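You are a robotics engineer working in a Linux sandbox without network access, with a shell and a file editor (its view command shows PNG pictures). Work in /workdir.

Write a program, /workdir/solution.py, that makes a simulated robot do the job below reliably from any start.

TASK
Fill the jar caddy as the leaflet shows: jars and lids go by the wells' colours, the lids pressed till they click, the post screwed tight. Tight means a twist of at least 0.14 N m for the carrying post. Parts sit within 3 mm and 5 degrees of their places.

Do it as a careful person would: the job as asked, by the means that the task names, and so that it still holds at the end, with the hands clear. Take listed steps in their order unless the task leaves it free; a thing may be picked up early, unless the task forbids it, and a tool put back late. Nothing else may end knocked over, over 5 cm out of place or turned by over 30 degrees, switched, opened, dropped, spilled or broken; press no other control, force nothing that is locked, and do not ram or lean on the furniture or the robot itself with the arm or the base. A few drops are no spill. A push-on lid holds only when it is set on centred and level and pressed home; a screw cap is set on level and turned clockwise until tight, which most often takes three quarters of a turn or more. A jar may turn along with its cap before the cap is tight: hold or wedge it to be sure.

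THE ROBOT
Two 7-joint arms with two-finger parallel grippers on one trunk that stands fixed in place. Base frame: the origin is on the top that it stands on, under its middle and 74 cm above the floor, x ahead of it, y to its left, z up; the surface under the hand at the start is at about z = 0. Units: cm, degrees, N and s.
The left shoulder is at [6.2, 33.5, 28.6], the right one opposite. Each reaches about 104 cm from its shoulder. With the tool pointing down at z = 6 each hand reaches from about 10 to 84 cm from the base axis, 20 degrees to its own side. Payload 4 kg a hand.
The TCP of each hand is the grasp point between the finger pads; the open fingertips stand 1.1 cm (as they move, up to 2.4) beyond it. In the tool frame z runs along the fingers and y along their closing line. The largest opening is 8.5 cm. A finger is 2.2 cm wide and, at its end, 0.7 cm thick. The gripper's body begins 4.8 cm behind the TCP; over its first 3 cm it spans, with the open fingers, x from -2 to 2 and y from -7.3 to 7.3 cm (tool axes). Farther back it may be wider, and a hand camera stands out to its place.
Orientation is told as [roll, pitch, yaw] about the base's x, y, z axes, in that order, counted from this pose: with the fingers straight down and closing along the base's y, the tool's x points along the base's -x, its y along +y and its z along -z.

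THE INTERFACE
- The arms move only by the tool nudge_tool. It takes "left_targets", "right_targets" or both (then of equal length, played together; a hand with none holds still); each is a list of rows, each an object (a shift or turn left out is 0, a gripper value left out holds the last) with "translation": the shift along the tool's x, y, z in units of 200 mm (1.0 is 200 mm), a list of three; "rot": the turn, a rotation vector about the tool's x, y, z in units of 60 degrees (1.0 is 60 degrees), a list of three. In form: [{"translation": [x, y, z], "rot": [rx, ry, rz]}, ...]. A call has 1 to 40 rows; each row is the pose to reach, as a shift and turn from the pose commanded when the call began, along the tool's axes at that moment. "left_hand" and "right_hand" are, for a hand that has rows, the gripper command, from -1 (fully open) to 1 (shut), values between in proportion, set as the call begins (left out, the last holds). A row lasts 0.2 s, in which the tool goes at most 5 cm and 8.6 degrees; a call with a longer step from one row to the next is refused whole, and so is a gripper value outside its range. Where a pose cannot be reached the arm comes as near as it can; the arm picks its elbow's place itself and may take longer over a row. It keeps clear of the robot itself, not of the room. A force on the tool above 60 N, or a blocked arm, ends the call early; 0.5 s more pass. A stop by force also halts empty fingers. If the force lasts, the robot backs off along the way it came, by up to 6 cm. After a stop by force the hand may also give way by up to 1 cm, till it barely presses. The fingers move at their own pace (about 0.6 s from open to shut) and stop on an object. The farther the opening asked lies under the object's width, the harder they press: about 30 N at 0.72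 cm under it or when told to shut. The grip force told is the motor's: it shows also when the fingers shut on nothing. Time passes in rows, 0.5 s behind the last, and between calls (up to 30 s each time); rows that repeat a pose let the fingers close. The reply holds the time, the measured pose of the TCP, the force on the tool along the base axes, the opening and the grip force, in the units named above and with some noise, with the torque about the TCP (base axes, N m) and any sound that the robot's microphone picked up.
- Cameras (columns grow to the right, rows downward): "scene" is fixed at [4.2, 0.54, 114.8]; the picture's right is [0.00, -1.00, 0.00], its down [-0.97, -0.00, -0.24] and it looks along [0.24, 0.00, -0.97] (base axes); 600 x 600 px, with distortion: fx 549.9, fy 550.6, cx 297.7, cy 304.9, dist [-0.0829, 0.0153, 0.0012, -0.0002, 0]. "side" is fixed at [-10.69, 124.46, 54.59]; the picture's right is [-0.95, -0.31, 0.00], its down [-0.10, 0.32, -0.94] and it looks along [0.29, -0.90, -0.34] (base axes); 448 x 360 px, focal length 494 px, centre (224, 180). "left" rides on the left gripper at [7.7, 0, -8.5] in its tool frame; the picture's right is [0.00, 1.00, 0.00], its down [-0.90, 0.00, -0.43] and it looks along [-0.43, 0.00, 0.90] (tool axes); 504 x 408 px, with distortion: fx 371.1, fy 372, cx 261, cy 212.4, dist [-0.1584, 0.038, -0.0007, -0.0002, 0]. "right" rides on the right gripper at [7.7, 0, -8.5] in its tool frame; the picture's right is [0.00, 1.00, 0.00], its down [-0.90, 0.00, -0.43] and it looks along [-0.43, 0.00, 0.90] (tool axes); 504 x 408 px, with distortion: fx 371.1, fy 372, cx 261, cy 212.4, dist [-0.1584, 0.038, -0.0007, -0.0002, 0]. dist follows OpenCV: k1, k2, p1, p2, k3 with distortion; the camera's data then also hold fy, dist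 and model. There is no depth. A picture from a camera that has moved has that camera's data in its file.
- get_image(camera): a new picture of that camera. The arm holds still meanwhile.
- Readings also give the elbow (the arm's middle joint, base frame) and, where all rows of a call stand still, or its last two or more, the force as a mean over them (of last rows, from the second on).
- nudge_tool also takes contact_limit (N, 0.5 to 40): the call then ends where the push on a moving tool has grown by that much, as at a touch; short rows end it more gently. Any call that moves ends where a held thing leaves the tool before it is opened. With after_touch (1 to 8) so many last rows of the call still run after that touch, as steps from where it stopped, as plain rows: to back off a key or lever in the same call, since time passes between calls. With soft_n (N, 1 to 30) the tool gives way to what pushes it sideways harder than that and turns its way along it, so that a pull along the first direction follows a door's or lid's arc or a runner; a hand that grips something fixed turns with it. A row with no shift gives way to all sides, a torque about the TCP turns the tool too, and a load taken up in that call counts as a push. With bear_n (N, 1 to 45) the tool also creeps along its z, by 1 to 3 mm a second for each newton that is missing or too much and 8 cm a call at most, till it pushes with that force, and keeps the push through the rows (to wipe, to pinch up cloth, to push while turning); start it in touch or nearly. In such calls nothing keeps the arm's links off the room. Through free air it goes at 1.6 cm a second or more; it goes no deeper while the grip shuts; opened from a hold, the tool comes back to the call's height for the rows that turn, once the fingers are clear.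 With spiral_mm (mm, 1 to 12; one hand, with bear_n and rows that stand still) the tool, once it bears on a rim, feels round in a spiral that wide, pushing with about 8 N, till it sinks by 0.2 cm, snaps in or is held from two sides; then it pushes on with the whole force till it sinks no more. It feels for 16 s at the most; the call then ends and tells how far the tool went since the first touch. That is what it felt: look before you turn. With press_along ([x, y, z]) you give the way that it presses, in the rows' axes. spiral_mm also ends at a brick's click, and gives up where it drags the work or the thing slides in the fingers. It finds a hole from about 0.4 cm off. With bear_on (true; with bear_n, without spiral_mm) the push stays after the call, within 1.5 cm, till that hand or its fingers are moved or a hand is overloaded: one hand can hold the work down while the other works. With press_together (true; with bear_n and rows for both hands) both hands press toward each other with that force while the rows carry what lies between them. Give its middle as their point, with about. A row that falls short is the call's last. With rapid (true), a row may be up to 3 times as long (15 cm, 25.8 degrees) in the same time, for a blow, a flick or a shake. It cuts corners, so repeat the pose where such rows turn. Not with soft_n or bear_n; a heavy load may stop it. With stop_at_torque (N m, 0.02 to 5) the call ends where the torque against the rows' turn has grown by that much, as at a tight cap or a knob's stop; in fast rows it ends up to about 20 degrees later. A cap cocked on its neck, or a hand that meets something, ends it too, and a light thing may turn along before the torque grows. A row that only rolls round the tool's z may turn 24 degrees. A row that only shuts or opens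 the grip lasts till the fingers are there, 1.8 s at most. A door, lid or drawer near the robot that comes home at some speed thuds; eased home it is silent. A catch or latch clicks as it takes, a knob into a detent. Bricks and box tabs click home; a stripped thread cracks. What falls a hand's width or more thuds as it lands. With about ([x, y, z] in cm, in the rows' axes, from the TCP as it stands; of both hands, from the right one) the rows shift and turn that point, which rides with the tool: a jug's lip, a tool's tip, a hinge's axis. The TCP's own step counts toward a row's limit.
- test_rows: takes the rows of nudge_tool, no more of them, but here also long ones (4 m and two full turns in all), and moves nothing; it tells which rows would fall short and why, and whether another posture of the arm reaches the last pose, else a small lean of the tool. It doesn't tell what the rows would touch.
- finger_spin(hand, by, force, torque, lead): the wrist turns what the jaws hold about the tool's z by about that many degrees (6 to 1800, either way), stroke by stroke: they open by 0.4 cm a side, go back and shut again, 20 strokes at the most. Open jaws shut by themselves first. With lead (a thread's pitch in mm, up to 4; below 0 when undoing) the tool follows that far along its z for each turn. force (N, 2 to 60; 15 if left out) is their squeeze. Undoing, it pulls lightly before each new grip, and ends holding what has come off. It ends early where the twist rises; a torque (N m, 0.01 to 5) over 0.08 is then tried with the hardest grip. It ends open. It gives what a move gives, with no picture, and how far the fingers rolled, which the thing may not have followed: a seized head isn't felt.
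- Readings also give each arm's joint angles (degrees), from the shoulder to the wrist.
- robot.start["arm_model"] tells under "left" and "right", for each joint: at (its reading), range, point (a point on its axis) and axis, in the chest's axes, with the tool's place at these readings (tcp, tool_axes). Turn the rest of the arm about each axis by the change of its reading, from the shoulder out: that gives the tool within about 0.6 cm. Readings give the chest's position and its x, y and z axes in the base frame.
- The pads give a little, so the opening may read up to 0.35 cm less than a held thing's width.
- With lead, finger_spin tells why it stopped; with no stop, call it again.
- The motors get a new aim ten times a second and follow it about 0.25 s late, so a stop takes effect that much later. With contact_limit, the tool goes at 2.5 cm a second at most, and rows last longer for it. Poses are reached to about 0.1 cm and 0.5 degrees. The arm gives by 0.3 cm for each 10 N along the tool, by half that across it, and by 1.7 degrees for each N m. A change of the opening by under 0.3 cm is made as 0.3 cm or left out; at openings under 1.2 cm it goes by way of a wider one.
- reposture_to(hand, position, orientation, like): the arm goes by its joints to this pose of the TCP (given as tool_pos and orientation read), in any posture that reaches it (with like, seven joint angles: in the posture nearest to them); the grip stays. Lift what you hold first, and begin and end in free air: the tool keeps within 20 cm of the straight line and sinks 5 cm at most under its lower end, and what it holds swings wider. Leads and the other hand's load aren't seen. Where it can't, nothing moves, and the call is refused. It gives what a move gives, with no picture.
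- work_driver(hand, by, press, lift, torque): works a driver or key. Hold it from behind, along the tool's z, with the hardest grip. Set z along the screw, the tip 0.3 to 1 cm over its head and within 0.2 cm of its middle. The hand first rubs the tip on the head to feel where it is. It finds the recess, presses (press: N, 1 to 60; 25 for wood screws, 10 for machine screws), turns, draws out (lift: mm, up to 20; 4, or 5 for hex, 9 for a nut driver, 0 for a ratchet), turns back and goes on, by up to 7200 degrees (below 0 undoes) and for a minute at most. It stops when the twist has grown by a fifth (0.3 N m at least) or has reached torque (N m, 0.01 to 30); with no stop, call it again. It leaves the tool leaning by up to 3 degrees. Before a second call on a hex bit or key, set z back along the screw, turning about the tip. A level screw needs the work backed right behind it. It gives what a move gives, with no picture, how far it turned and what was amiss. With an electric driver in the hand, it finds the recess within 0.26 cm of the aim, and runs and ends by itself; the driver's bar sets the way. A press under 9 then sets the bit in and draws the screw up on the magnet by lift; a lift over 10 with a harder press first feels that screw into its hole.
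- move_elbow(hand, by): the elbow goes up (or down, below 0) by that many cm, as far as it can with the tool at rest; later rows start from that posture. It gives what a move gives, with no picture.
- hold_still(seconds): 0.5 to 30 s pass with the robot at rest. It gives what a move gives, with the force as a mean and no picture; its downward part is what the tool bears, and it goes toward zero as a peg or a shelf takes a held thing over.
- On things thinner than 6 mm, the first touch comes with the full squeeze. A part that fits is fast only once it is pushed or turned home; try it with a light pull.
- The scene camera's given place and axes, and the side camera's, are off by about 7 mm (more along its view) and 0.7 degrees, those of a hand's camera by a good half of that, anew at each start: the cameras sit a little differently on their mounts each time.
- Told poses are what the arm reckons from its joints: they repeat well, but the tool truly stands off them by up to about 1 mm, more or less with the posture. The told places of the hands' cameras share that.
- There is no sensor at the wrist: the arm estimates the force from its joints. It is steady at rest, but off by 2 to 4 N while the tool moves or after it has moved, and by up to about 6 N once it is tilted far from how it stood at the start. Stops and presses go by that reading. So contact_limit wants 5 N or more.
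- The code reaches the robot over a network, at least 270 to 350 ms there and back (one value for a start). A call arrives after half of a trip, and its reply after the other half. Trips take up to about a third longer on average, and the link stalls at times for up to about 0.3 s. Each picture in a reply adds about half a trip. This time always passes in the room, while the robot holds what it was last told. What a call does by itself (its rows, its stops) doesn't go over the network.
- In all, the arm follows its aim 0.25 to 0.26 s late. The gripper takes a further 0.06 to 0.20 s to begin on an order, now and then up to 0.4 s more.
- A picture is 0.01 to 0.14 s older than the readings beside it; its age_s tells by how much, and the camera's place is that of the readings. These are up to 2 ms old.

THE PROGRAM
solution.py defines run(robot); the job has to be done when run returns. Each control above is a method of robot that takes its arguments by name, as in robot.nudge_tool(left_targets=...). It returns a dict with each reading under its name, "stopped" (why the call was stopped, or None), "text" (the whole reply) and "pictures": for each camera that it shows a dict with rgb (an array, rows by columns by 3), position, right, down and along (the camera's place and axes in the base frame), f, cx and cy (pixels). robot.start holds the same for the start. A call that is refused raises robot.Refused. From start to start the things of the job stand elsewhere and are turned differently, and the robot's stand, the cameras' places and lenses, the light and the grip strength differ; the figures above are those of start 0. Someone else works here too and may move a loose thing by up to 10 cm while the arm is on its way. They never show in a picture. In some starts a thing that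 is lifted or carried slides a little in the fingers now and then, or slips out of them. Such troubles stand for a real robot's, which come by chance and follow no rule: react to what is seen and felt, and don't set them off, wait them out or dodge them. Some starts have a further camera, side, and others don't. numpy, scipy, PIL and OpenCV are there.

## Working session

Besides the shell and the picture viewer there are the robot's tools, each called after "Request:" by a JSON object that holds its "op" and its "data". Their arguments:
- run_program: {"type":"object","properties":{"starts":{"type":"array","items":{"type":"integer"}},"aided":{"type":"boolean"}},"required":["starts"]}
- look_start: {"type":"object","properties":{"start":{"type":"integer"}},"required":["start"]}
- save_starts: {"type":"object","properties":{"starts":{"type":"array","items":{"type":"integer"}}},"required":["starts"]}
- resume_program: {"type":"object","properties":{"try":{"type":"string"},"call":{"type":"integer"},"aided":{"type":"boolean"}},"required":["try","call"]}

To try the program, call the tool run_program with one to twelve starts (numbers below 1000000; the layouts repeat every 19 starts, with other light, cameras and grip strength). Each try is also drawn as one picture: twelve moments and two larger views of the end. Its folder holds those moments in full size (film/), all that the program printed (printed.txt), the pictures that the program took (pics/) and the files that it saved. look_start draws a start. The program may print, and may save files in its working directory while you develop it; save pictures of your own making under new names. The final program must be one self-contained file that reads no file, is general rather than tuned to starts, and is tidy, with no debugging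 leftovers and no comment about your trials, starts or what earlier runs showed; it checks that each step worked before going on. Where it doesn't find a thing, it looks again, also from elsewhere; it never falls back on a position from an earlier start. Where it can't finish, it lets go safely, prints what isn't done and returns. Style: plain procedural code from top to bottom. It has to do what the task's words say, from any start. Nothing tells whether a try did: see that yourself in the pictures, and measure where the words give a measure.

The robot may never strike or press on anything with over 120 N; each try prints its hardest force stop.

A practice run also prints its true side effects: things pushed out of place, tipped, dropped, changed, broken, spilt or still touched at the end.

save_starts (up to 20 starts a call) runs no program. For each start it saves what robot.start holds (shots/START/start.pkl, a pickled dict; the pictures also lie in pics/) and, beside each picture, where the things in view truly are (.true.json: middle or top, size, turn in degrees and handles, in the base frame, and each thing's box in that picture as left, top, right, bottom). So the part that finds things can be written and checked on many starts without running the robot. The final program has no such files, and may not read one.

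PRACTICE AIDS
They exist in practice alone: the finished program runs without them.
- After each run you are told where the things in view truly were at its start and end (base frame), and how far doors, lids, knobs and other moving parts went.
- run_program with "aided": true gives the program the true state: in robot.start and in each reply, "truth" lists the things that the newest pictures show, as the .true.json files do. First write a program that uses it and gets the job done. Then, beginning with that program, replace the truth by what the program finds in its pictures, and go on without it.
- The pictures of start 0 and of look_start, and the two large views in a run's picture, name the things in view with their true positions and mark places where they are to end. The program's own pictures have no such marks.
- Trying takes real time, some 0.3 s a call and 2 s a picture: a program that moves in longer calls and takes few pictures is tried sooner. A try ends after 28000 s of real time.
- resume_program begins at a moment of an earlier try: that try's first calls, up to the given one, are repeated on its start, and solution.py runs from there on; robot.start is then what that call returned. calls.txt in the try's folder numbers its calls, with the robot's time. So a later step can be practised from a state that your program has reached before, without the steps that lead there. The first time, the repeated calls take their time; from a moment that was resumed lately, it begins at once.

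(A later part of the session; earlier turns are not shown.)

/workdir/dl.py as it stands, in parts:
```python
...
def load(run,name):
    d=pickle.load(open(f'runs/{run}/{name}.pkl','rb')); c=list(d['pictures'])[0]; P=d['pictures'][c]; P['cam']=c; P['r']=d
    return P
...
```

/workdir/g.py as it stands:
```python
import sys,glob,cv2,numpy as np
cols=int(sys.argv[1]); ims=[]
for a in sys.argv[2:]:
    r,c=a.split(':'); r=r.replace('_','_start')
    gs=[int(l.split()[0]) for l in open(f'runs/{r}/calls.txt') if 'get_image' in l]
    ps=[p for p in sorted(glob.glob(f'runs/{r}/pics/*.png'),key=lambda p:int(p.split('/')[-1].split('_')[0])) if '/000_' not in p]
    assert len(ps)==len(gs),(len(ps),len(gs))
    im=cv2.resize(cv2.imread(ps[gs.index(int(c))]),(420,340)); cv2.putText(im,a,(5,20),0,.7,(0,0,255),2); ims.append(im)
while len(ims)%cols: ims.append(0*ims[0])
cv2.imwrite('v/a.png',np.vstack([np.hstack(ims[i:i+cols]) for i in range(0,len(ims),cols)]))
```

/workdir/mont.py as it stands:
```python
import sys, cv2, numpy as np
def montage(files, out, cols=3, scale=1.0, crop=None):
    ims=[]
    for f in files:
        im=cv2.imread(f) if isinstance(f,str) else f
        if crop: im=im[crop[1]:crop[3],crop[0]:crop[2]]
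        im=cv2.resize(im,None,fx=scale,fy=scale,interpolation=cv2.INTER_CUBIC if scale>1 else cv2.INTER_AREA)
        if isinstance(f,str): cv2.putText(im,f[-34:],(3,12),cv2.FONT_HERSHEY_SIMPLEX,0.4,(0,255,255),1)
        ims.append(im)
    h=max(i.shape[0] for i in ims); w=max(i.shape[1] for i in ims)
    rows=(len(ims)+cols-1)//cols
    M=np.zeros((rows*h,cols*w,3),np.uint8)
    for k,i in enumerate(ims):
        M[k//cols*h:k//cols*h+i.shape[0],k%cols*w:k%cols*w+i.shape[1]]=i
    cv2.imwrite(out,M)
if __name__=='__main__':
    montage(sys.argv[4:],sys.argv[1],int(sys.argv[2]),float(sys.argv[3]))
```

Request:
{"op": "run_program", "data": {"starts": [100,101,102,103,104,105,106,107,108,109,110,111]}}

```text
start 100: the program ran to its end; ended at 1237 s after 446 calls; force stops 0; side effects: none; picture: runs/054_start100/film.png
truly, at the start (base frame, cm): jar caddy middle [34.6, 4.4, 2.3], turned -14.0 degrees; caper jar middle [42.1, 41.7, 3.8], turned -108.0 degrees; pistachio jar middle [49.5, 36.1, 3.8], turned 172.0 degrees; lemon zest jar middle [24.4, 43.5, 3.8], turned -49.0 degrees; chilli jar middle [36.5, 21.8, 3.8], turned -94.0 degrees; garlic jar middle [28.1, 31.0, 3.8], turned -94.0 degrees; pepper jar middle [46.7, 28.1, 3.8], turned 131.0 degrees; salt jar middle [39.4, 34.5, 3.8], turned 174.0 degrees; cumin jar middle [23.6, 22.5, 3.8], turned -71.0 degrees; teal lid middle [34.8, -36.4, 1.6], turned 57.0 degrees; green lid middle [14.7, -27.9, 0.8], turned -35.0 degrees; yellow lid middle [49.0, -29.5, 1.6], turned -22.0 degrees; red lid middle [22.6, -20.4, 1.5], turned -147.0 degrees; purple lid middle [45.7, -15.4, 1.6], turned 56.0 degrees; black lid middle [32.8, -15.7, 1.6], turned -80.0 degrees; blue lid middle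 [28.0, -27.2, 1.6], turned 90.0 degrees
truly, at the end (base frame, cm): jar caddy middle [34.6, 4.4, 2.3], turned -14.0 degrees; caper jar middle [26.3, 10.7, 4.3], turned -168.0 degrees; pistachio jar middle [32.5, 9.1, 4.3], turned 126.0 degrees; lemon zest jar middle [38.7, 7.6, 4.3], turned -124.0 degrees; chilli jar middle [44.9, 6.1, 4.3], turned -112.0 degrees; garlic jar middle [24.3, 2.8, 4.3], turned -79.0 degrees; pepper jar middle [30.5, 1.3, 4.3], turned 86.0 degrees; salt jar middle [36.7, -0.3, 4.3], turned 124.0 degrees; cumin jar middle [42.9, -1.8, 4.3], turned -26.0 degrees; teal lid middle [26.3, 10.7, 7.1], turned -4.0 degrees; green lid middle [32.5, 9.1, 7.1], turned -36.0 degrees; yellow lid middle [38.7, 7.6, 7.1], turned 23.0 degrees; red lid middle [44.9, 6.1, 7.1], turned -177.0 degrees; purple lid middle [24.3, 2.8, 7.1], turned 86.0 degrees; black lid middle [30.5, 1.3, 7.1], turned -49.0 degrees; blue lid middle [36.7, -0.3, 7.1], turned -146.0 degrees
the fingers didn't get hold of the red jar
The caddy is filled.

start 101: the program ran to its end; ended at 1141 s after 441 calls; force stops 0; side effects: none; picture: runs/054_start101/film.png
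truly, at the start (base frame, cm): jar caddy middle [42.6, -2.4, 2.3], turned 80.0 degrees; caper jar middle [40.3, 37.8, 3.8], turned -55.0 degrees; pistachio jar middle [44.9, 25.6, 3.8], turned -36.0 degrees; lemon zest jar middle [27.9, 39.9, 3.8], turned 41.0 degrees; chilli jar middle [39.3, 18.5, 3.8], turned 0.0 degrees; garlic jar middle [15.2, 30.3, 3.0], turned -171.0 degrees; pepper jar middle [46.0, 18.7, 3.8], turned -90.0 degrees; salt jar middle [37.7, 29.1, 3.8], turned 5.0 degrees; cumin jar middle [23.4, 19.1, 3.8], turned -17.0 degrees; teal lid middle [35.7, -44.0, 1.6], turned 132.0 degrees; green lid middle [23.3, -42.9, 1.6], turned -165.0 degrees; yellow lid middle [46.0, -32.2, 1.6], turned 90.0 degrees; red lid middle [10.1, -20.1, 0.8], turned -32.0 degrees; purple lid middle [44.5, -25.4, 1.6], turned -179.0 degrees; black lid middle [37.6, -21.4, 1.6], turned 26.0 degrees; blue lid middle [26.2, -29.8, 1.6], turned -159.0 degrees
truly, at the end (base frame, cm): jar caddy middle [42.6, -2.4, 2.3], turned 80.0 degrees; caper jar middle [36.9, -11.1, 4.3], turned -115.0 degrees; pistachio jar middle [38.1, -4.9, 4.3], turned -81.0 degrees; lemon zest jar middle [39.2, 1.4, 4.3], turned 116.0 degrees; chilli jar middle [40.4, 7.7, 4.3], turned 45.0 degrees; garlic jar middle [45.0, -12.6, 4.3], turned 39.0 degrees; pepper jar middle [46.1, -6.3, 4.3], turned -105.0 degrees; salt jar middle [47.3, 0.0, 4.3], turned -25.0 degrees; cumin jar middle [48.4, 6.3, 4.3], turned -61.0 degrees; teal lid middle [36.9, -11.1, 7.1], turned -167.0 degrees; green lid middle [38.1, -4.9, 7.1], turned -134.0 degrees; yellow lid middle [39.2, 1.4, 7.1], turned 89.0 degrees; red lid middle [40.4, 7.7, 7.1], turned 132.0 degrees; purple lid middle [45.0, -12.6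, 7.1], turned -164.0 degrees; black lid middle [46.1, -6.3, 7.1], turned 41.0 degrees; blue lid middle [47.3, 0.0, 7.1], turned -68.0 degrees
The caddy is filled.

start 102: the program ran to its end; ended at 1219 s after 465 calls; force stops 0; side effects: none; picture: runs/054_start102/film.png
truly, at the start (base frame, cm): jar caddy middle [37.7, 2.9, 2.3], turned -92.0 degrees; caper jar middle [34.7, 40.7, 3.8], turned -13.0 degrees; pistachio jar middle [48.6, 29.6, 3.8], turned -72.0 degrees; lemon zest jar middle [15.4, 41.1, 3.0], turned 157.0 degrees; chilli jar middle [37.0, 23.7, 3.8], turned -90.0 degrees; garlic jar middle [23.8, 33.4, 3.8], turned -122.0 degrees; pepper jar middle [42.7, 23.1, 3.8], turned -85.0 degrees; salt jar middle [37.0, 32.2, 3.8], turned -90.0 degrees; cumin jar middle [27.4, 20.8, 3.8], turned -37.0 degrees; teal lid middle [34.4, -40.3, 1.4], turned 176.0 degrees; green lid middle [19.6, -34.0, 1.3], turned -138.0 degrees; yellow lid middle [47.2, -27.8, 1.6], turned 42.0 degrees; red lid middle [24.3, -13.9, 1.6], turned 70.0 degrees; purple lid middle [40.0, -22.0, 1.6], turned -163.0 degrees; black lid middle [35.9, -14.8, 1.6], turned -85.0 degrees; blue lid middle [20.3, -25.1, 1.3], turned 56.0 degrees
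truly, at the end (base frame, cm): jar caddy middle [37.7, 2.9, 2.3], turned -92.0 degrees; caper jar middle [42.2, 12.4, 4.3], turned -58.0 degrees; pistachio jar middle [41.9, 6.0, 4.3], turned -72.0 degrees; lemon zest jar middle [41.8, -0.4, 4.3], turned -173.0 degrees; chilli jar middle [41.5, -6.9, 4.3], turned -64.0 degrees; garlic jar middle [34.0, 12.6, 4.3], turned -77.0 degrees; pepper jar middle [33.8, 6.3, 4.3], turned -98.0 degrees; salt jar middle [33.5, -0.1, 4.3], turned -118.0 degrees; cumin jar middle [33.3, -6.5, 4.3], turned 43.0 degrees; teal lid middle [42.2, 12.4, 7.1], turned 4.0 degrees; green lid middle [41.9, 6.0, 7.1], turned -79.0 degrees; yellow lid middle [41.8, -0.4, 7.1], turned 72.0 degrees; red lid middle [41.5, -6.9, 7.1], turned 84.0 degrees; purple lid middle [34.0, 12.6, 7.1], turned -118.0 degrees; black lid middle [33.8, 6.3, 7.1], turned -70.0 degrees; blue lid middle [33.5, -0.1, 7.1], turned 99.0 degrees
The caddy is filled.

start 103: the program ran to its end; ended at 1619 s after 633 calls; force stops 0; side effects: none; picture: runs/054_start103/film.png
truly, at the start (base frame, cm): jar caddy middle [36.4, -2.1, 2.3], turned 17.0 degrees; caper jar middle [35.8, 38.4, 3.8], turned 23.0 degrees; pistachio jar middle [46.8, 32.5, 3.8], turned -102.0 degrees; lemon zest jar middle [25.7, 34.2, 3.8], turned -145.0 degrees; chilli jar middle [38.9, 19.3, 3.8], turned -2.0 degrees; garlic jar middle [28.5, 27.5, 3.8], turned -89.0 degrees; pepper jar middle [42.1, 11.4, 2.1], turned -26.0 degrees; salt jar middle [38.8, 27.4, 3.8], turned -71.0 degrees; cumin jar middle [8.4, 16.1, 3.0], turned -16.0 degrees; teal lid middle [38.7, -42.1, 1.6], turned 150.0 degrees; green lid middle [16.1, -38.8, 0.8], turned -174.0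 degrees; yellow lid middle [48.6, -29.7, 1.6], turned 146.0 degrees; red lid middle [27.5, -19.5, 1.6], turned -161.0 degrees; purple lid middle [47.5, -18.8, 1.6], turned 114.0 degrees; black lid middle [38.7, -23.3, 1.6], turned -150.0 degrees; blue lid middle [24.6, -30.7, 1.6], turned -136.0 degrees
truly, at the end (base frame, cm): jar caddy middle [36.4, -2.1, 2.3], turned 17.0 degrees; caper jar middle [26.1, -1.0, 4.3], turned -37.0 degrees; pistachio jar middle [32.2, 0.9, 4.3], turned -147.0 degrees; lemon zest jar middle [38.3, 2.7, 4.3], turned -100.0 degrees; chilli jar middle [44.5, 4.6, 4.3], turned -21.0 degrees; garlic jar middle [28.5, -8.9, 4.3], turned -59.0 degrees; pepper jar middle [34.6, -6.9, 4.3], turned 169.0 degrees; salt jar middle [40.7, -5.1, 4.3], turned -74.0 degrees; cumin jar middle [46.9, -3.2, 4.3], turned 103.0 degrees; teal lid middle [26.1, -1.0, 7.1], turned -135.0 degrees; green lid middle [32.2, 0.9, 7.1], turned -144.0 degrees; yellow lid middle [38.3, 2.7, 7.1], turned -170.0 degrees; red lid middle [44.5, 4.6, 7.1], turned -176.0 degrees; purple lid middle [28.5, -8.9, 7.1], turned 144.0 degrees; black lid middle [34.6, -6.9, 7.1], turned -121.0 degrees; blue lid middle [40.7, -5.1, 7.1], turned -165.0 degrees
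the red jar slipped out
the blue jar slipped out
the blue jar slipped out
the fingers met something on the way to the black jar
The caddy is filled.

start 104: the program ran to its end; ended at 3227 s after 1118 calls; force stops 0; side effects: none; picture: runs/054_start104/film.png
truly, at the start (base frame, cm): jar caddy middle [33.8, -13.5, 2.3], turned 96.0 degrees; caper jar middle [39.7, 29.2, 3.8], turned -69.0 degrees; pistachio jar middle [46.0, 20.4, 3.8], turned -118.0 degrees; lemon zest jar middle [17.0, 27.1, 2.1], turned 96.0 degrees; chilli jar middle [38.5, 10.9, 3.8], turned -121.0 degrees; garlic jar middle [10.0, 18.0, 3.0], turned 154.0 degrees; pepper jar middle [47.6, 5.0, 3.8], turned -129.0 degrees; salt jar middle [36.7, 19.0, 3.8], turned 52.0 degrees; cumin jar middle [17.3, 11.9, 2.1], turned 96.0 degrees; teal lid middle [36.1, -53.3, 1.6], turned -28.0 degrees; green lid middle [24.9, -49.0, 1.6], turned -5.0 degrees; yellow lid middle [46.0, -42.2, 1.6], turned 90.0 degrees; red lid middle [19.5, -35.5, 0.8], turned 132.0 degrees; purple lid middle [45.7, -32.0, 1.6], turned 89.0 degrees; black lid middle [37.0, -33.7, 1.6], turned 90.0 degrees; blue lid middle [28.0, -42.2, 1.6], turned 90.0 degrees
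truly, at the end (base frame, cm): jar caddy middle [33.8, -13.5, 2.3], turned 96.0 degrees; caper jar middle [30.8, -23.5, 4.3], turned -129.0 degrees; pistachio jar middle [30.1, -17.1, 4.3], turned 137.0 degrees; lemon zest jar middle [29.4, -10.7, 4.3], turned -180.0 degrees; chilli jar middle [28.7, -4.3, 4.3], turned -150.0 degrees; garlic jar middle [38.9, -22.6, 4.3], turned -163.0 degrees; pepper jar middle [38.3, -16.2, 4.3], turned -130.0 degrees; salt jar middle [37.5, -9.8, 4.3], turned 82.0 degrees; cumin jar middle [36.8, -3.4, 4.3], turned -136.0 degrees; teal lid middle [30.8, -23.5, 7.1], turned 32.0 degrees; green lid middle [30.1, -17.1, 7.1], turned 100.0 degrees; yellow lid middle [29.4, -10.7, 7.1], turned 150.0 degrees; red lid middle [28.7, -4.3, 7.1], turned -137.0 degrees; purple lid middle [34.3, -18.8, 3.9], turned 75.0 degrees; black lid middle [38.3, -16.2, 7.1], turned 120.0 degrees; blue lid middle [37.5, -9.8, 7.1], turned -180.0 degrees
the purple jar can't be put there as it is held
the purple lid didn't go in
the purple lid didn't go in
the purple lid didn't go in
the purple lid didn't go in
the purple lid didn't go in
the purple lid didn't go in
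the purple lid didn't go in
the purple lid didn't go in
the purple lid didn't go in
the purple lid didn't go in
the purple lid didn't go in
the purple lid didn't go in
the purple lid didn't click
Not done: purple lid

start 105: the program ran to its end; ended at 1227 s after 469 calls; force stops 0; side effects: none; picture: runs/054_start105/film.png
truly, at the start (base frame, cm): jar caddy middle [35.8, 8.9, 2.3], turned 16.0 degrees; caper jar middle [42.0, 45.0, 3.8], turned -176.0 degrees; pistachio jar middle [47.8, 39.3, 3.8], turned -42.0 degrees; lemon zest jar middle [16.3, 40.3, 2.1], turned -97.0 degrees; chilli jar middle [37.1, 25.5, 3.8], turned 104.0 degrees; garlic jar middle [23.5, 39.4, 3.8], turned 122.0 degrees; pepper jar middle [46.1, 30.9, 3.8], turned 78.0 degrees; salt jar middle [34.9, 37.2, 3.8], turned -102.0 degrees; cumin jar middle [22.2, 31.1, 3.8], turned -160.0 degrees; teal lid middle [36.6, -32.0, 1.6], turned 86.0 degrees; green lid middle [26.4, -34.7, 1.6], turned -131.0 degrees; yellow lid middle [46.1, -24.2, 1.6], turned 86.0 degrees; red lid middle [23.5, -9.9, 1.3], turned 20.0 degrees; purple lid middle [46.9, -12.4, 1.6], turned 28.0 degrees; black lid middle [37.7, -11.6, 1.6], turned -152.0 degrees; blue lid middle [22.6, -24.5, 1.5], turned 100.0 degrees
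truly, at the end (base frame, cm): jar caddy middle [35.8, 9.0, 2.3], turned 16.0 degrees; caper jar middle [25.5, 10.1, 4.3], turned 125.0 degrees; pistachio jar middle [31.7, 11.9, 4.3], turned -102.0 degrees; lemon zest jar middle [37.8, 13.8, 4.3], turned -114.0 degrees; chilli jar middle [43.9, 15.5, 4.3], turned 89.0 degrees; garlic jar middle [27.8, 2.3, 4.3], turned -44.0 degrees; pepper jar middle [34.0, 4.2, 4.3], turned 33.0 degrees; salt jar middle [40.1, 5.9, 4.3], turned 168.0 degrees; cumin jar middle [46.3, 7.8, 4.3], turned 49.0 degrees; teal lid middle [25.5, 10.1, 7.1], turned 176.0 degrees; green lid middle [31.7, 11.9, 7.1], turned -41.0 degrees; yellow lid middle [37.8, 13.8, 7.1], turned 161.0 degrees; red lid middle [43.9, 15.5, 7.1], turned 41.0 degrees; purple lid middle [27.8, 2.3, 7.1], turned 57.0 degrees; black lid middle [34.0, 4.2, 7.1], turned -138.0 degrees; blue lid middle [40.1, 5.9, 7.1], turned 131.0 degrees
The caddy is filled.

start 106: the program ran to its end; ended at 1170 s after 457 calls; force stops 0; side effects: none; picture: runs/054_start106/film.png
truly, at the start (base frame, cm): jar caddy middle [38.9, 7.6, 2.3], turned 69.0 degrees; caper jar middle [34.5, 49.4, 3.8], turned 42.0 degrees; pistachio jar middle [48.9, 39.6, 3.8], turned -171.0 degrees; lemon zest jar middle [23.7, 49.8, 3.8], turned -2.0 degrees; chilli jar middle [39.6, 29.4, 3.8], turned -168.0 degrees; garlic jar middle [23.9, 41.4, 3.8], turned -71.0 degrees; pepper jar middle [46.8, 31.0, 3.8], turned 6.0 degrees; salt jar middle [42.4, 39.7, 3.8], turned -150.0 degrees; cumin jar middle [19.2, 29.3, 3.0], turned -162.0 degrees; teal lid middle [39.1, -34.5, 1.6], turned -119.0 degrees; green lid middle [24.8, -35.1, 1.5], turned 135.0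 degrees; yellow lid middle [49.4, -24.0, 1.6], turned 20.0 degrees; red lid middle [21.9, -9.2, 1.2], turned -106.0 degrees; purple lid middle [46.4, -16.5, 1.6], turned 75.0 degrees; black lid middle [32.1, -13.0, 1.6], turned -40.0 degrees; blue lid middle [11.8, -21.4, 0.8], turned -69.0 degrees
truly, at the end (base frame, cm): jar caddy middle [38.9, 7.6, 2.3], turned 69.0 degrees; caper jar middle [31.7, 0.0, 4.3], turned -49.0 degrees; pistachio jar middle [34.0, 6.0, 4.3], turned 114.0 degrees; lemon zest jar middle [36.3, 12.0, 4.3], turned 43.0 degrees; chilli jar middle [38.6, 18.0, 4.3], turned 132.0 degrees; garlic jar middle [39.3, -2.9, 4.3], turned 85.0 degrees; pepper jar middle [41.7, 3.1, 4.3], turned -23.0 degrees; salt jar middle [44.0, 9.1, 4.3], turned 104.0 degrees; cumin jar middle [46.2, 15.1, 4.3], turned -87.0 degrees; teal lid middle [31.7, 0.0, 7.1], turned -44.0 degrees; green lid middle [34.0, 6.0, 7.1], turned 149.0 degrees; yellow lid middle [36.3, 12.0, 7.1], turned 20.0 degrees; red lid middle [38.6, 18.0, 7.1], turned -138.0 degrees; purple lid middle [39.3, -2.9, 7.1], turned 75.0 degrees; black lid middle [41.7, 3.1, 7.1], turned -25.0 degrees; blue lid middle [44.0, 9.1, 7.1], turned 49.0 degrees
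the blue jar slipped out
the purple jar slipped out
The caddy is filled.

start 107: the program ran to its end; ended at 1269 s after 470 calls; force stops 0; side effects: none; picture: runs/054_start107/film.png
truly, at the start (base frame, cm): jar caddy middle [32.2, 9.0, 2.3], turned -9.0 degrees; caper jar middle [29.0, 51.2, 3.8], turned 10.0 degrees; pistachio jar middle [40.7, 41.3, 3.8], turned -2.0 degrees; lemon zest jar middle [8.3, 43.4, 3.0], turned 69.0 degrees; chilli jar middle [32.0, 33.7, 3.8], turned -90.0 degrees; garlic jar middle [23.0, 42.2, 3.8], turned -90.0 degrees; pepper jar middle [42.7, 23.2, 2.1], turned -174.0 degrees; salt jar middle [29.3, 42.8, 3.8], turned -89.0 degrees; cumin jar middle [20.3, 32.8, 3.8], turned 131.0 degrees; teal lid middle [32.2, -26.1, 1.6], turned 92.0 degrees; green lid middle [16.9, -28.6, 1.3], turned 12.0 degrees; yellow lid middle [40.9, -17.3, 1.6], turned 92.0 degrees; red lid middle [21.2, -5.4, 1.6], turned 172.0 degrees; purple lid middle [43.2, -9.4, 1.6], turned 23.0 degrees; black lid middle [31.6, -9.1, 1.6], turned 92.0 degrees; blue lid middle [22.9, -17.9, 1.6], turned 92.0 degrees
truly, at the end (base frame, cm): jar caddy middle [32.2, 9.0, 2.3], turned -9.0 degrees; caper jar middle [23.4, 14.7, 4.3], turned -66.0 degrees; pistachio jar middle [29.8, 13.5, 4.3], turned -24.0 degrees; lemon zest jar middle [36.1, 12.5, 4.3], turned -156.0 degrees; chilli jar middle [42.4, 11.4, 4.3], turned 180.0 degrees; garlic jar middle [22.0, 6.7, 4.3], turned -133.0 degrees; pepper jar middle [28.4, 5.6, 4.3], turned -95.0 degrees; salt jar middle [34.7, 4.5, 4.3], turned -150.0 degrees; cumin jar middle [41.0, 3.5, 4.3], turned 85.0 degrees; teal lid middle [23.4, 14.7, 7.1], turned -72.0 degrees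; green lid middle [29.8, 13.5, 7.1], turned -53.0 degrees; yellow lid middle [36.1, 12.5, 7.1], turned 122.0 degrees; red lid middle [42.4, 11.4, 7.1], turned -143.0 degrees; purple lid middle [22.0, 6.7, 7.1], turned 24.0 degrees; black lid middle [28.4, 5.6, 7.1], turned 107.0 degrees; blue lid middle [34.7, 4.5, 7.1], turned 121.0 degrees
the purple jar slipped out
The caddy is filled.

start 108: the program ran to its end; ended at 1281 s after 493 calls; force stops 0; side effects: none; picture: runs/054_start108/film.png
truly, at the start (base frame, cm): jar caddy middle [36.4, -7.1, 2.3], turned -89.0 degrees; caper jar middle [41.8, 31.4, 3.8], turned -131.0 degrees; pistachio jar middle [47.0, 24.4, 3.8], turned 67.0 degrees; lemon zest jar middle [26.8, 34.9, 3.8], turned 57.0 degrees; chilli jar middle [35.1, 12.0, 3.8], turned 56.0 degrees; garlic jar middle [17.7, 26.5, 2.1], turned -85.0 degrees; pepper jar middle [47.4, 16.2, 3.8], turned -173.0 degrees; salt jar middle [38.9, 24.3, 3.8], turned 117.0 degrees; cumin jar middle [18.5, 11.4, 3.0], turned -97.0 degrees; teal lid middle [39.0, -40.3, 1.6], turned 51.0 degrees; green lid middle [21.2, -44.7, 1.2], turned 9.0 degrees; yellow lid middle [46.0, -37.2, 1.6], turned 90.0 degrees; red lid middle [18.8, -31.2, 0.8], turned 93.0 degrees; purple lid middle [47.6, -26.4, 1.6], turned 37.0 degrees; black lid middle [35.8, -25.0, 1.6], turned 81.0 degrees; blue lid middle [28.0, -37.2, 1.6], turned 90.0 degrees
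truly, at the end (base frame, cm): jar caddy middle [36.3, -7.1, 2.3], turned -89.0 degrees; caper jar middle [40.3, 2.6, 4.3], turned -174.0 degrees; pistachio jar middle [40.4, -3.8, 4.3], turned 23.0 degrees; lemon zest jar middle [40.5, -10.2, 4.3], turned 133.0 degrees; chilli jar middle [40.6, -16.6, 4.3], turned 42.0 degrees; garlic jar middle [32.1, 2.5, 4.3], turned -174.0 degrees; pepper jar middle [32.2, -3.9, 4.3], turned -173.0 degrees; salt jar middle [32.3, -10.3, 4.3], turned 119.0 degrees; cumin jar middle [32.4, -16.7, 4.3], turned -126.0 degrees; teal lid middle [40.3, 2.6, 7.1], turned 111.0 degrees; green lid middle [40.4, -3.8, 7.1], turned 118.0 degrees; yellow lid middle [40.5, -10.2, 7.1], turned 120.0 degrees; red lid middle [40.6, -16.6, 7.1], turned 152.0 degrees; purple lid middle [32.1, 2.5, 7.1], turned 82.0 degrees; black lid middle [32.2, -3.9, 7.1], turned 81.0 degrees; blue lid middle [32.3, -10.3, 7.1], turned 120.0 degrees
The caddy is filled.

start 109: the program ran to its end; ended at 1086 s after 419 calls; force stops 0; side effects: none; picture: runs/054_start109/film.png
truly, at the start (base frame, cm): jar caddy middle [35.8, 12.3, 2.3], turned -97.0 degrees; caper jar middle [36.5, 50.7, 3.8], turned -96.0 degrees; pistachio jar middle [44.6, 38.7, 3.8], turned 104.0 degrees; lemon zest jar middle [28.8, 55.7, 3.8], turned 59.0 degrees; chilli jar middle [34.6, 37.5, 3.8], turned 169.0 degrees; garlic jar middle [26.7, 43.2, 3.8], turned -96.0 degrees; pepper jar middle [44.7, 30.5, 3.8], turned 100.0 degrees; salt jar middle [43.1, 47.4, 3.8], turned 4.0 degrees; cumin jar middle [26.3, 31.4, 3.8], turned -133.0 degrees; teal lid middle [40.2, -29.3, 1.6], turned 160.0 degrees; green lid middle [22.0, -26.8, 1.6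], turned 72.0 degrees; yellow lid middle [42.0, -15.9, 1.6], turned -99.0 degrees; red lid middle [26.0, -9.3, 1.6], turned 91.0 degrees; purple lid middle [44.0, -9.1, 1.6], turned 91.0 degrees; black lid middle [35.0, -9.2, 1.6], turned 91.0 degrees; blue lid middle [26.1, -17.8, 1.6], turned 91.0 degrees
truly, at the end (base frame, cm): jar caddy middle [35.8, 12.3, 2.3], turned -97.0 degrees; caper jar middle [41.1, 21.3, 4.3], turned -141.0 degrees; pistachio jar middle [40.4, 14.9, 4.3], turned 74.0 degrees; lemon zest jar middle [39.5, 8.5, 4.3], turned -15.0 degrees; chilli jar middle [38.8, 2.2, 4.3], turned 94.0 degrees; garlic jar middle [33.0, 22.4, 4.3], turned 173.0 degrees; pepper jar middle [32.1, 16.0, 4.3], turned 70.0 degrees; salt jar middle [31.4, 9.7, 4.3], turned -42.0 degrees; cumin jar middle [30.6, 3.3, 4.3], turned -73.0 degrees; teal lid middle [41.1, 21.3, 7.1], turned -155.0 degrees; green lid middle [40.4, 14.9, 7.1], turned 116.0 degrees; yellow lid middle [39.5, 8.5, 7.1], turned -84.0 degrees; red lid middle [38.8, 2.2, 7.1], turned 105.0 degrees; purple lid middle [33.0, 22.4, 7.1], turned 137.0 degrees; black lid middle [32.1, 16.0, 7.1], turned 121.0 degrees; blue lid middle [31.4, 9.7, 7.1], turned 166.0 degrees
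The caddy is filled.

start 110: the program ran to its end; ended at 1282 s after 495 calls; force stops 0; side effects: none; picture: runs/054_start110/film.png
truly, at the start (base frame, cm): jar caddy middle [39.8, -11.1, 2.3], turned -89.0 degrees; caper jar middle [37.6, 22.3, 3.8], turned -61.0 degrees; pistachio jar middle [42.1, 15.1, 3.8], turned -86.0 degrees; lemon zest jar middle [25.7, 17.8, 3.8], turned 150.0 degrees; chilli jar middle [37.0, 8.7, 3.8], turned -90.0 degrees; garlic jar middle [10.7, 6.7, 3.0], turned 116.0 degrees; pepper jar middle [43.7, 7.0, 3.8], turned 61.0 degrees; salt jar middle [34.3, 14.5, 3.8], turned 167.0 degrees; cumin jar middle [17.0, 7.2, 2.1], turned 89.0 degrees; teal lid middle [38.7, -48.7, 1.6], turned -42.0 degrees; green lid middle [22.1, -47.1, 1.6], turned -84.0 degrees; yellow lid middle [47.1, -38.7, 1.6], turned -14.0 degrees; red lid middle [22.0, -29.5, 1.6], turned 22.0 degrees; purple lid middle [46.8, -31.4, 1.6], turned -68.0 degrees; black lid middle [35.1, -32.3, 1.6], turned 85.0 degrees; blue lid middle [14.7, -41.5, 0.8], turned 138.0 degrees
truly, at the end (base frame, cm): jar caddy middle [39.8, -11.1, 2.3], turned -88.0 degrees; caper jar middle [43.7, -1.4, 4.3], turned -92.0 degrees; pistachio jar middle [43.8, -7.8, 4.3], turned -71.0 degrees; lemon zest jar middle [44.0, -14.2, 4.3], turned -105.0 degrees; chilli jar middle [44.2, -20.6, 4.3], turned 30.0 degrees; garlic jar middle [35.5, -1.6, 4.3], turned 161.0 degrees; pepper jar middle [35.7, -8.0, 4.3], turned 61.0 degrees; salt jar middle [35.8, -14.4, 4.3], turned 167.0 degrees; cumin jar middle [36.0, -20.8, 4.3], turned -61.0 degrees; teal lid middle [43.7, -1.4, 7.1], turned 18.0 degrees; green lid middle [43.8, -7.8, 7.1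], turned -10.0 degrees; yellow lid middle [44.0, -14.2, 7.1], turned -14.0 degrees; red lid middle [44.2, -20.6, 7.1], turned 52.0 degrees; purple lid middle [35.5, -1.6, 7.1], turned -23.0 degrees; black lid middle [35.7, -8.0, 7.1], turned 101.0 degrees; blue lid middle [35.8, -14.4, 7.1], turned -117.0 degrees
the orange jar slipped out
the post slipped out
The caddy is filled.

start 111: the program ran to its end; ended at 1341 s after 516 calls; force stops 0; side effects: none; picture: runs/054_start111/film.png
truly, at the start (base frame, cm): jar caddy middle [36.4, -13.2, 2.3], turned -86.0 degrees; caper jar middle [34.1, 24.6, 3.8], turned 148.0 degrees; pistachio jar middle [46.9, 21.7, 3.8], turned 149.0 degrees; lemon zest jar middle [14.1, 25.0, 3.0], turned 57.0 degrees; chilli jar middle [35.9, 6.9, 3.8], turned -61.0 degrees; garlic jar middle [27.9, 18.1, 3.8], turned -88.0 degrees; pepper jar middle [47.6, 14.6, 3.8], turned 87.0 degrees; salt jar middle [36.0, 17.3, 3.8], turned -31.0 degrees; cumin jar middle [24.4, 11.6, 3.8], turned -151.0 degrees; teal lid middle [35.7, -51.0, 1.6], turned 90.0 degrees; green lid middle [7.6, -50.8, 0.8], turned 59.0 degrees; yellow lid middle [44.6, -42.5, 1.6], turned 90.0 degrees; red lid middle [20.4, -30.8, 1.3], turned 33.0 degrees; purple lid middle [44.3, -35.1, 1.6], turned 9.0 degrees; black lid middle [35.6, -34.0, 1.6], turned 90.0 degrees; blue lid middle [22.7, -41.8, 1.6], turned 58.0 degrees
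truly, at the end (base frame, cm): jar caddy middle [36.4, -13.2, 2.3], turned -86.0 degrees; caper jar middle [39.7, -3.2, 4.3], turned 126.0 degrees; pistachio jar middle [40.3, -9.6, 4.3], turned 149.0 degrees; lemon zest jar middle [40.8, -16.0, 4.3], turned -157.0 degrees; chilli jar middle [41.3, -22.4, 4.3], turned -60.0 degrees; garlic jar middle [31.7, -3.8, 4.3], turned -118.0 degrees; pepper jar middle [32.1, -10.2, 4.3], turned 56.0 degrees; salt jar middle [32.6, -16.6, 4.3], turned -56.0 degrees; cumin jar middle [33.1, -23.1, 4.3], turned 89.0 degrees; teal lid middle [39.7, -3.2, 7.1], turned 165.0 degrees; green lid middle [40.3, -9.6, 7.1], turned 58.0 degrees; yellow lid middle [40.8, -16.0, 7.1], turned 121.0 degrees; red lid middle [41.3, -22.4, 7.1], turned -5.0 degrees; purple lid middle [31.7, -3.8, 7.1], turned 70.0 degrees; black lid middle [32.1, -10.2, 7.1], turned 76.0 degrees; blue lid middle [32.6, -16.6, 7.1], turned 13.0 degrees
the teal jar slipped out
the fingers didn't get hold of the blue jar
the post slipped out
The caddy is filled.
```

```bash
cd /workdir; grep -n get_image runs/054_start104/calls.txt | awk '{printf "%s ", $1}' | sed 's/[0-9]*://g'; echo; sed -n 180,250p runs/054_start104/calls.txt | cut -c1-170
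```

```text
4 6 8 10 12 14 16 18 21 23 25 27 29 31 33 35 37 39 41 43 46 48 50 52 55 62 69 76 83 103 110 117 124 131 138 145 152 170 177 184 191 198 205 212 221 228 231 240 247 254 261 268 270 272 275 282 289 296 310 317 331 338 352 359 373 380 392 399 413 420 434 441 449 457 465 472 479 487 495 503 510 517 525 533 541 548 555 563 571 579 586 593 601 609 617 624 631 639 647 655 662 669 677 685 693 700 707 715 723 726 737 739 741 744 747 750 753 756 759 762 765 768 771 774 777 780 783 786 789 792 795 798 801 804 807 810 812 814 817 820 823 826 829 836 843 850 857 864 872 880 888 895 902 910 918 926 933 940 948 956 964 971 978 986 994 1002 1009 1016 1024 1045 1047 1049 1052 1059 1068 1075 1111 1113 1115 
180 457.3 s nudge_tool
181 459.3 s nudge_tool
182 460.8 s nudge_tool
183 463.1 s reposture_to
184 463.5 s get_image
185 466.1 s nudge_tool
186 471.9 s nudge_tool
187 473.8 s nudge_tool
188 475.4 s nudge_tool
189 478.2 s nudge_tool
190 480.5 s reposture_to
191 480.9 s get_image
192 481.6 s test_rows
193 483.1 s nudge_tool
194 486.6 s nudge_tool
195 488.6 s nudge_tool
196 490.3 s nudge_tool
197 494.3 s reposture_to
198 494.7 s get_image
199 497.1 s nudge_tool
200 502.9 s nudge_tool
201 504.7 s nudge_tool
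202 506.4 s nudge_tool
203 509.1 s nudge_tool
204 511.1 s reposture_to
205 511.6 s get_image
206 512.2 s test_rows
207 513.7 s nudge_tool
208 517.1 s nudge_tool
209 519.2 s nudge_tool
210 520.9 s nudge_tool
211 523.1 s reposture_to
212 523.5 s get_image
213 525.8 s nudge_tool
214 531.8 s nudge_tool
215 533.7 s nudge_tool
216 535.4 s nudge_tool
217 542.1 s nudge_tool
218 543.8 s reposture_to
219 555.2 s reposture_to
220 556.6 s reposture_to
221 557.0 s get_image
222 558.1 s test_rows
223 560.9 s nudge_tool
224 564.3 s nudge_tool
225 566.2 s nudge_tool
226 568.2 s nudge_tool
227 577.6 s reposture_to
228 578.0 s get_image
229 580.6 s nudge_tool
230 582.6 s reposture_to
231 583.0 s get_image
232 585.2 s nudge_tool
233 589.4 s nudge_tool
234 591.4 s nudge_tool
235 593.6 s nudge_tool
236 595.3 s nudge_tool
237 601.2 s reposture_to
238 603.3 s nudge_tool
239 609.0 s reposture_to
240 609.4 s get_image
241 610.4 s test_rows
242 612.1 s nudge_tool
243 615.6 s nudge_tool
244 617.7 s nudge_tool
245 619.6 s nudge_tool
246 626.3 s reposture_to
247 626.6 s get_image
248 629.4 s nudge_tool
249 633.5 s nudge_tool
250 635.3 s nudge_tool
```

View /workdir/runs/054_start104/film.png

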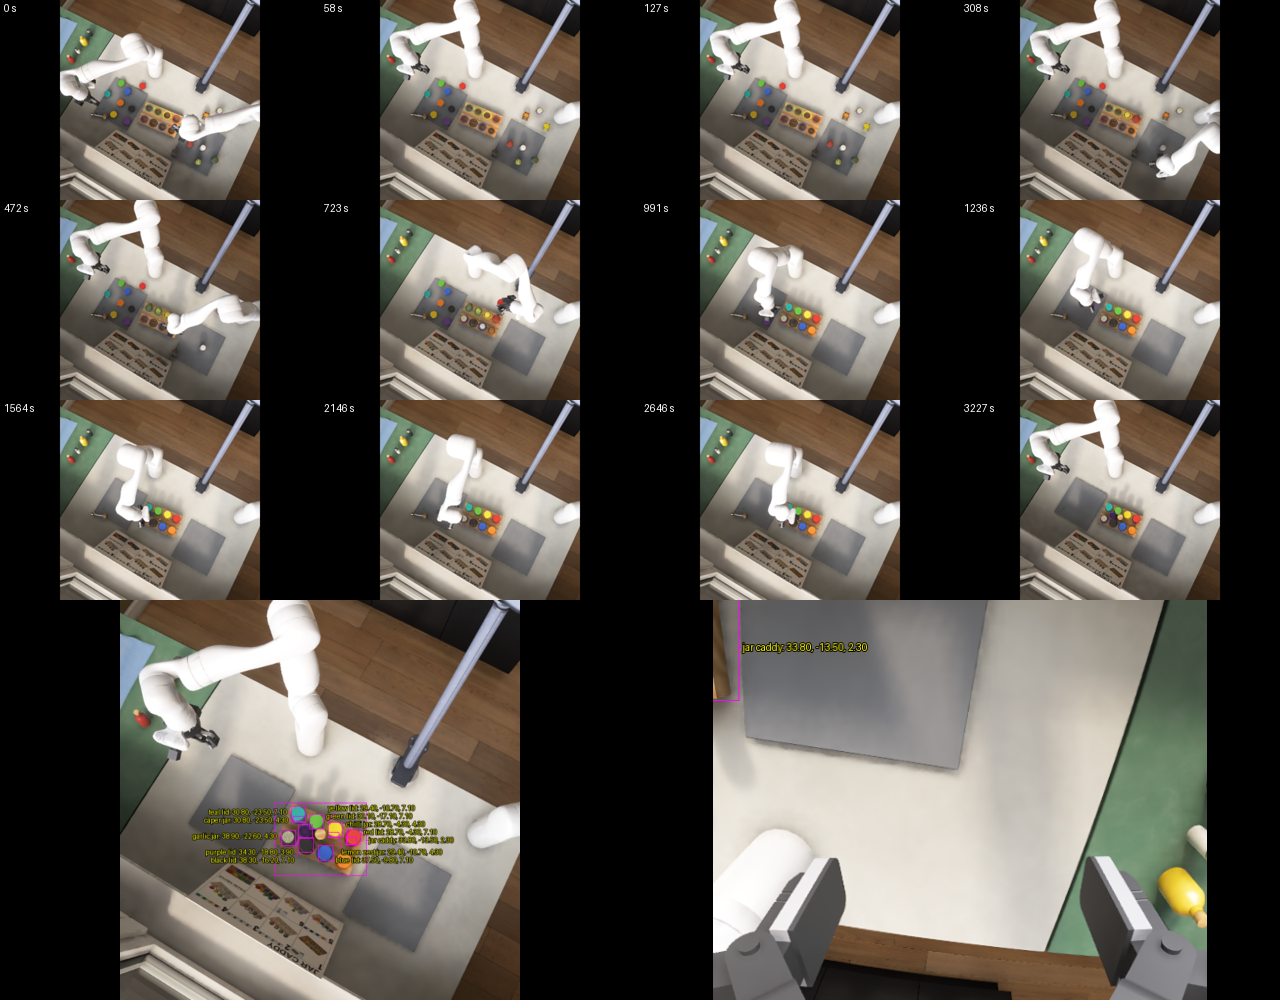

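```bash
cd /workdir; python g.py 4 054_104:221 054_104:228 054_104:240 054_104:254 054_104:261 054_104:268 054_104:434 054_104:441 054_104:449 054_104:465 054_104:472 054_104:479; sed -n 434,482p runs/054_start104/calls.txt | cut -c1-60 | paste - - - -
```

```text
434 1022.7 s get_image	435 1023.3 s test_rows	436 1024.9 s nudge_tool	437 1028.4 s nudge_tool
438 1030.5 s nudge_tool	439 1032.0 s nudge_tool	440 1033.8 s reposture_to	441 1034.1 s get_image
442 1036.4 s nudge_tool	443 1039.4 s nudge_tool	444 1056.9 s nudge_tool	445 1058.0 s nudge_tool
446 1059.8 s nudge_tool	447 1060.9 s nudge_tool	448 1062.2 s reposture_to	449 1062.7 s get_image
450 1064.9 s nudge_tool	451 1067.9 s nudge_tool	452 1085.4 s nudge_tool	453 1086.5 s nudge_tool
454 1088.3 s nudge_tool	455 1089.4 s nudge_tool	456 1090.6 s reposture_to	457 1091.0 s get_image
458 1093.3 s nudge_tool	459 1096.3 s nudge_tool	460 1113.9 s nudge_tool	461 1114.9 s nudge_tool
462 1116.8 s nudge_tool	463 1118.3 s nudge_tool	464 1120.3 s reposture_to	465 1120.7 s get_image
466 1122.9 s nudge_tool	467 1127.3 s nudge_tool	468 1129.1 s nudge_tool	469 1131.1 s nudge_tool
470 1133.3 s nudge_tool	471 1134.5 s reposture_to	472 1134.9 s get_image	473 1135.5 s test_rows
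474 1137.2 s nudge_tool	475 1140.6 s nudge_tool	476 1142.6 s nudge_tool	477 1144.1 s nudge_tool
478 1146.0 s reposture_to	479 1146.4 s get_image	480 1148.5 s nudge_tool	481 1151.4 s nudge_tool
482 1168.8 s nudge_tool			
```

View /workdir/v/a.png

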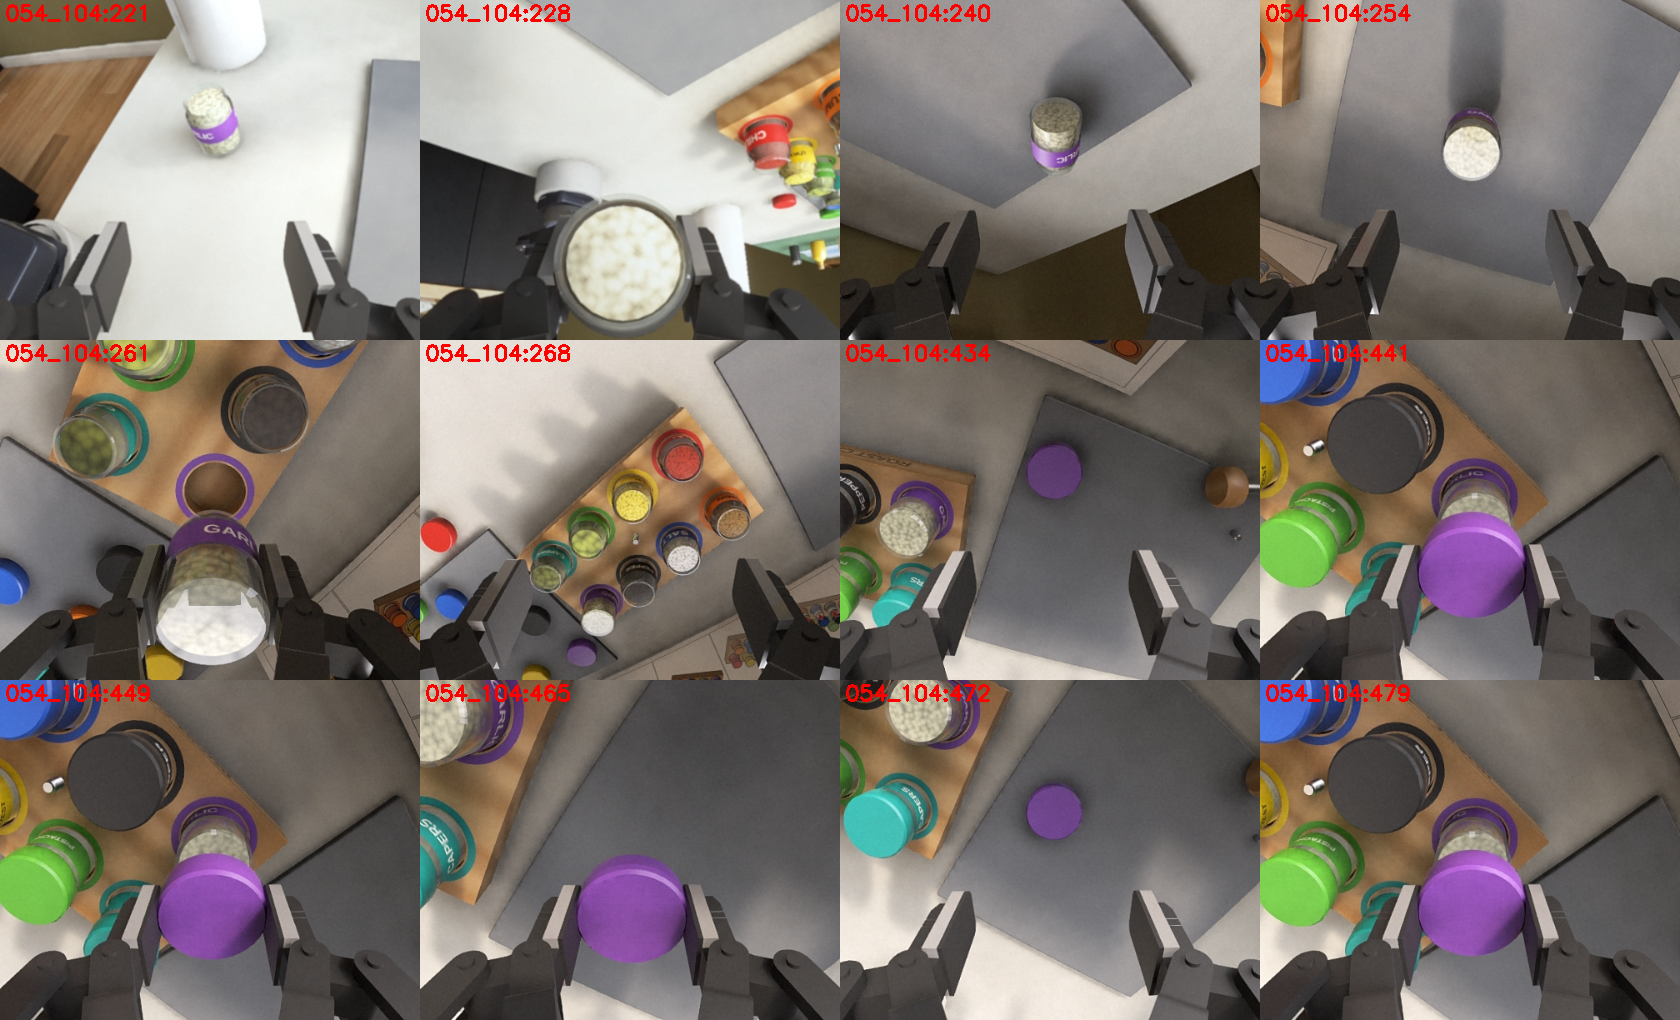

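```bash
cd /workdir; ls runs/054_start104 runs/054_start104/pics | head -20; cat runs/054_start104/pics/$(ls runs/054_start104/pics | grep json | sed -n 6p); cat > cr.py <<'E'
"""replay helpers for clean runs"""
from rp import *
import json
def cpics(run):
    gs=[int(l.split()[0]) for l in open(f'runs/{run}/calls.txt') if 'get_image' in l]
    ps=[p for p in sorted(glob.glob(f'runs/{run}/pics/*.png'),key=lambda p:int(p.split('/')[-1].split('_')[0])) if '/000_' not in p]
    return dict(zip(gs,ps))
def cpic(run,call,opening=8.5):
    f=cpics(run)[call]; j=json.load(open(f[:-4]+'.json'))
    raw=dict(j,rgb=np.array(Image.open(f).convert('RGB')))
    return raw,('left' if 'left' in f.split('/')[-1] else 'right'),opening
E
python - <<'E'
from cr import *
import cv2
P=cpics('054_start104')
ims=[]
for c,(x,y) in ((221,(255,145)),(228,(245,300)),(231,(252,300)),(240,(260,160)),(247,(252,300)),(254,(255,180))):
    im=cv2.imread(P[c]); h=60 if c in (221,240,254) else 105
    ims.append(cv2.resize(im[y-h:y+h,x-h:x+h],(480,480),interpolation=cv2.INTER_CUBIC))
cv2.imwrite('v/a.png',np.vstack([np.hstack(ims[:3]),np.hstack(ims[3:])]))
E
```

```text
runs/054_start104:
calls.txt
film
film.png
pics
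printed.txt
solution.py

runs/054_start104/pics:
000_left.json
000_left.png
000_right.json
000_right.png
000_scene.json
000_scene.png
000_side.json
000_side.png
006_left.json
006_left.png
009_left.json
{"position": [36.0, 62.05, 39.93], "right": [0.9962, -0.0868, -0.0049], "down": [-0.0795, -0.9328, 0.3517], "along": [-0.035, -0.3499, -0.9361], "f": 371.1, "cx": 261.0, "cy": 212.4, "fy": 372.0, "dist": [-0.1584, 0.038, -0.0007, -0.0002, 0], "model": "radial", "age_s": 0.03}
```

View /workdir/v/a.png

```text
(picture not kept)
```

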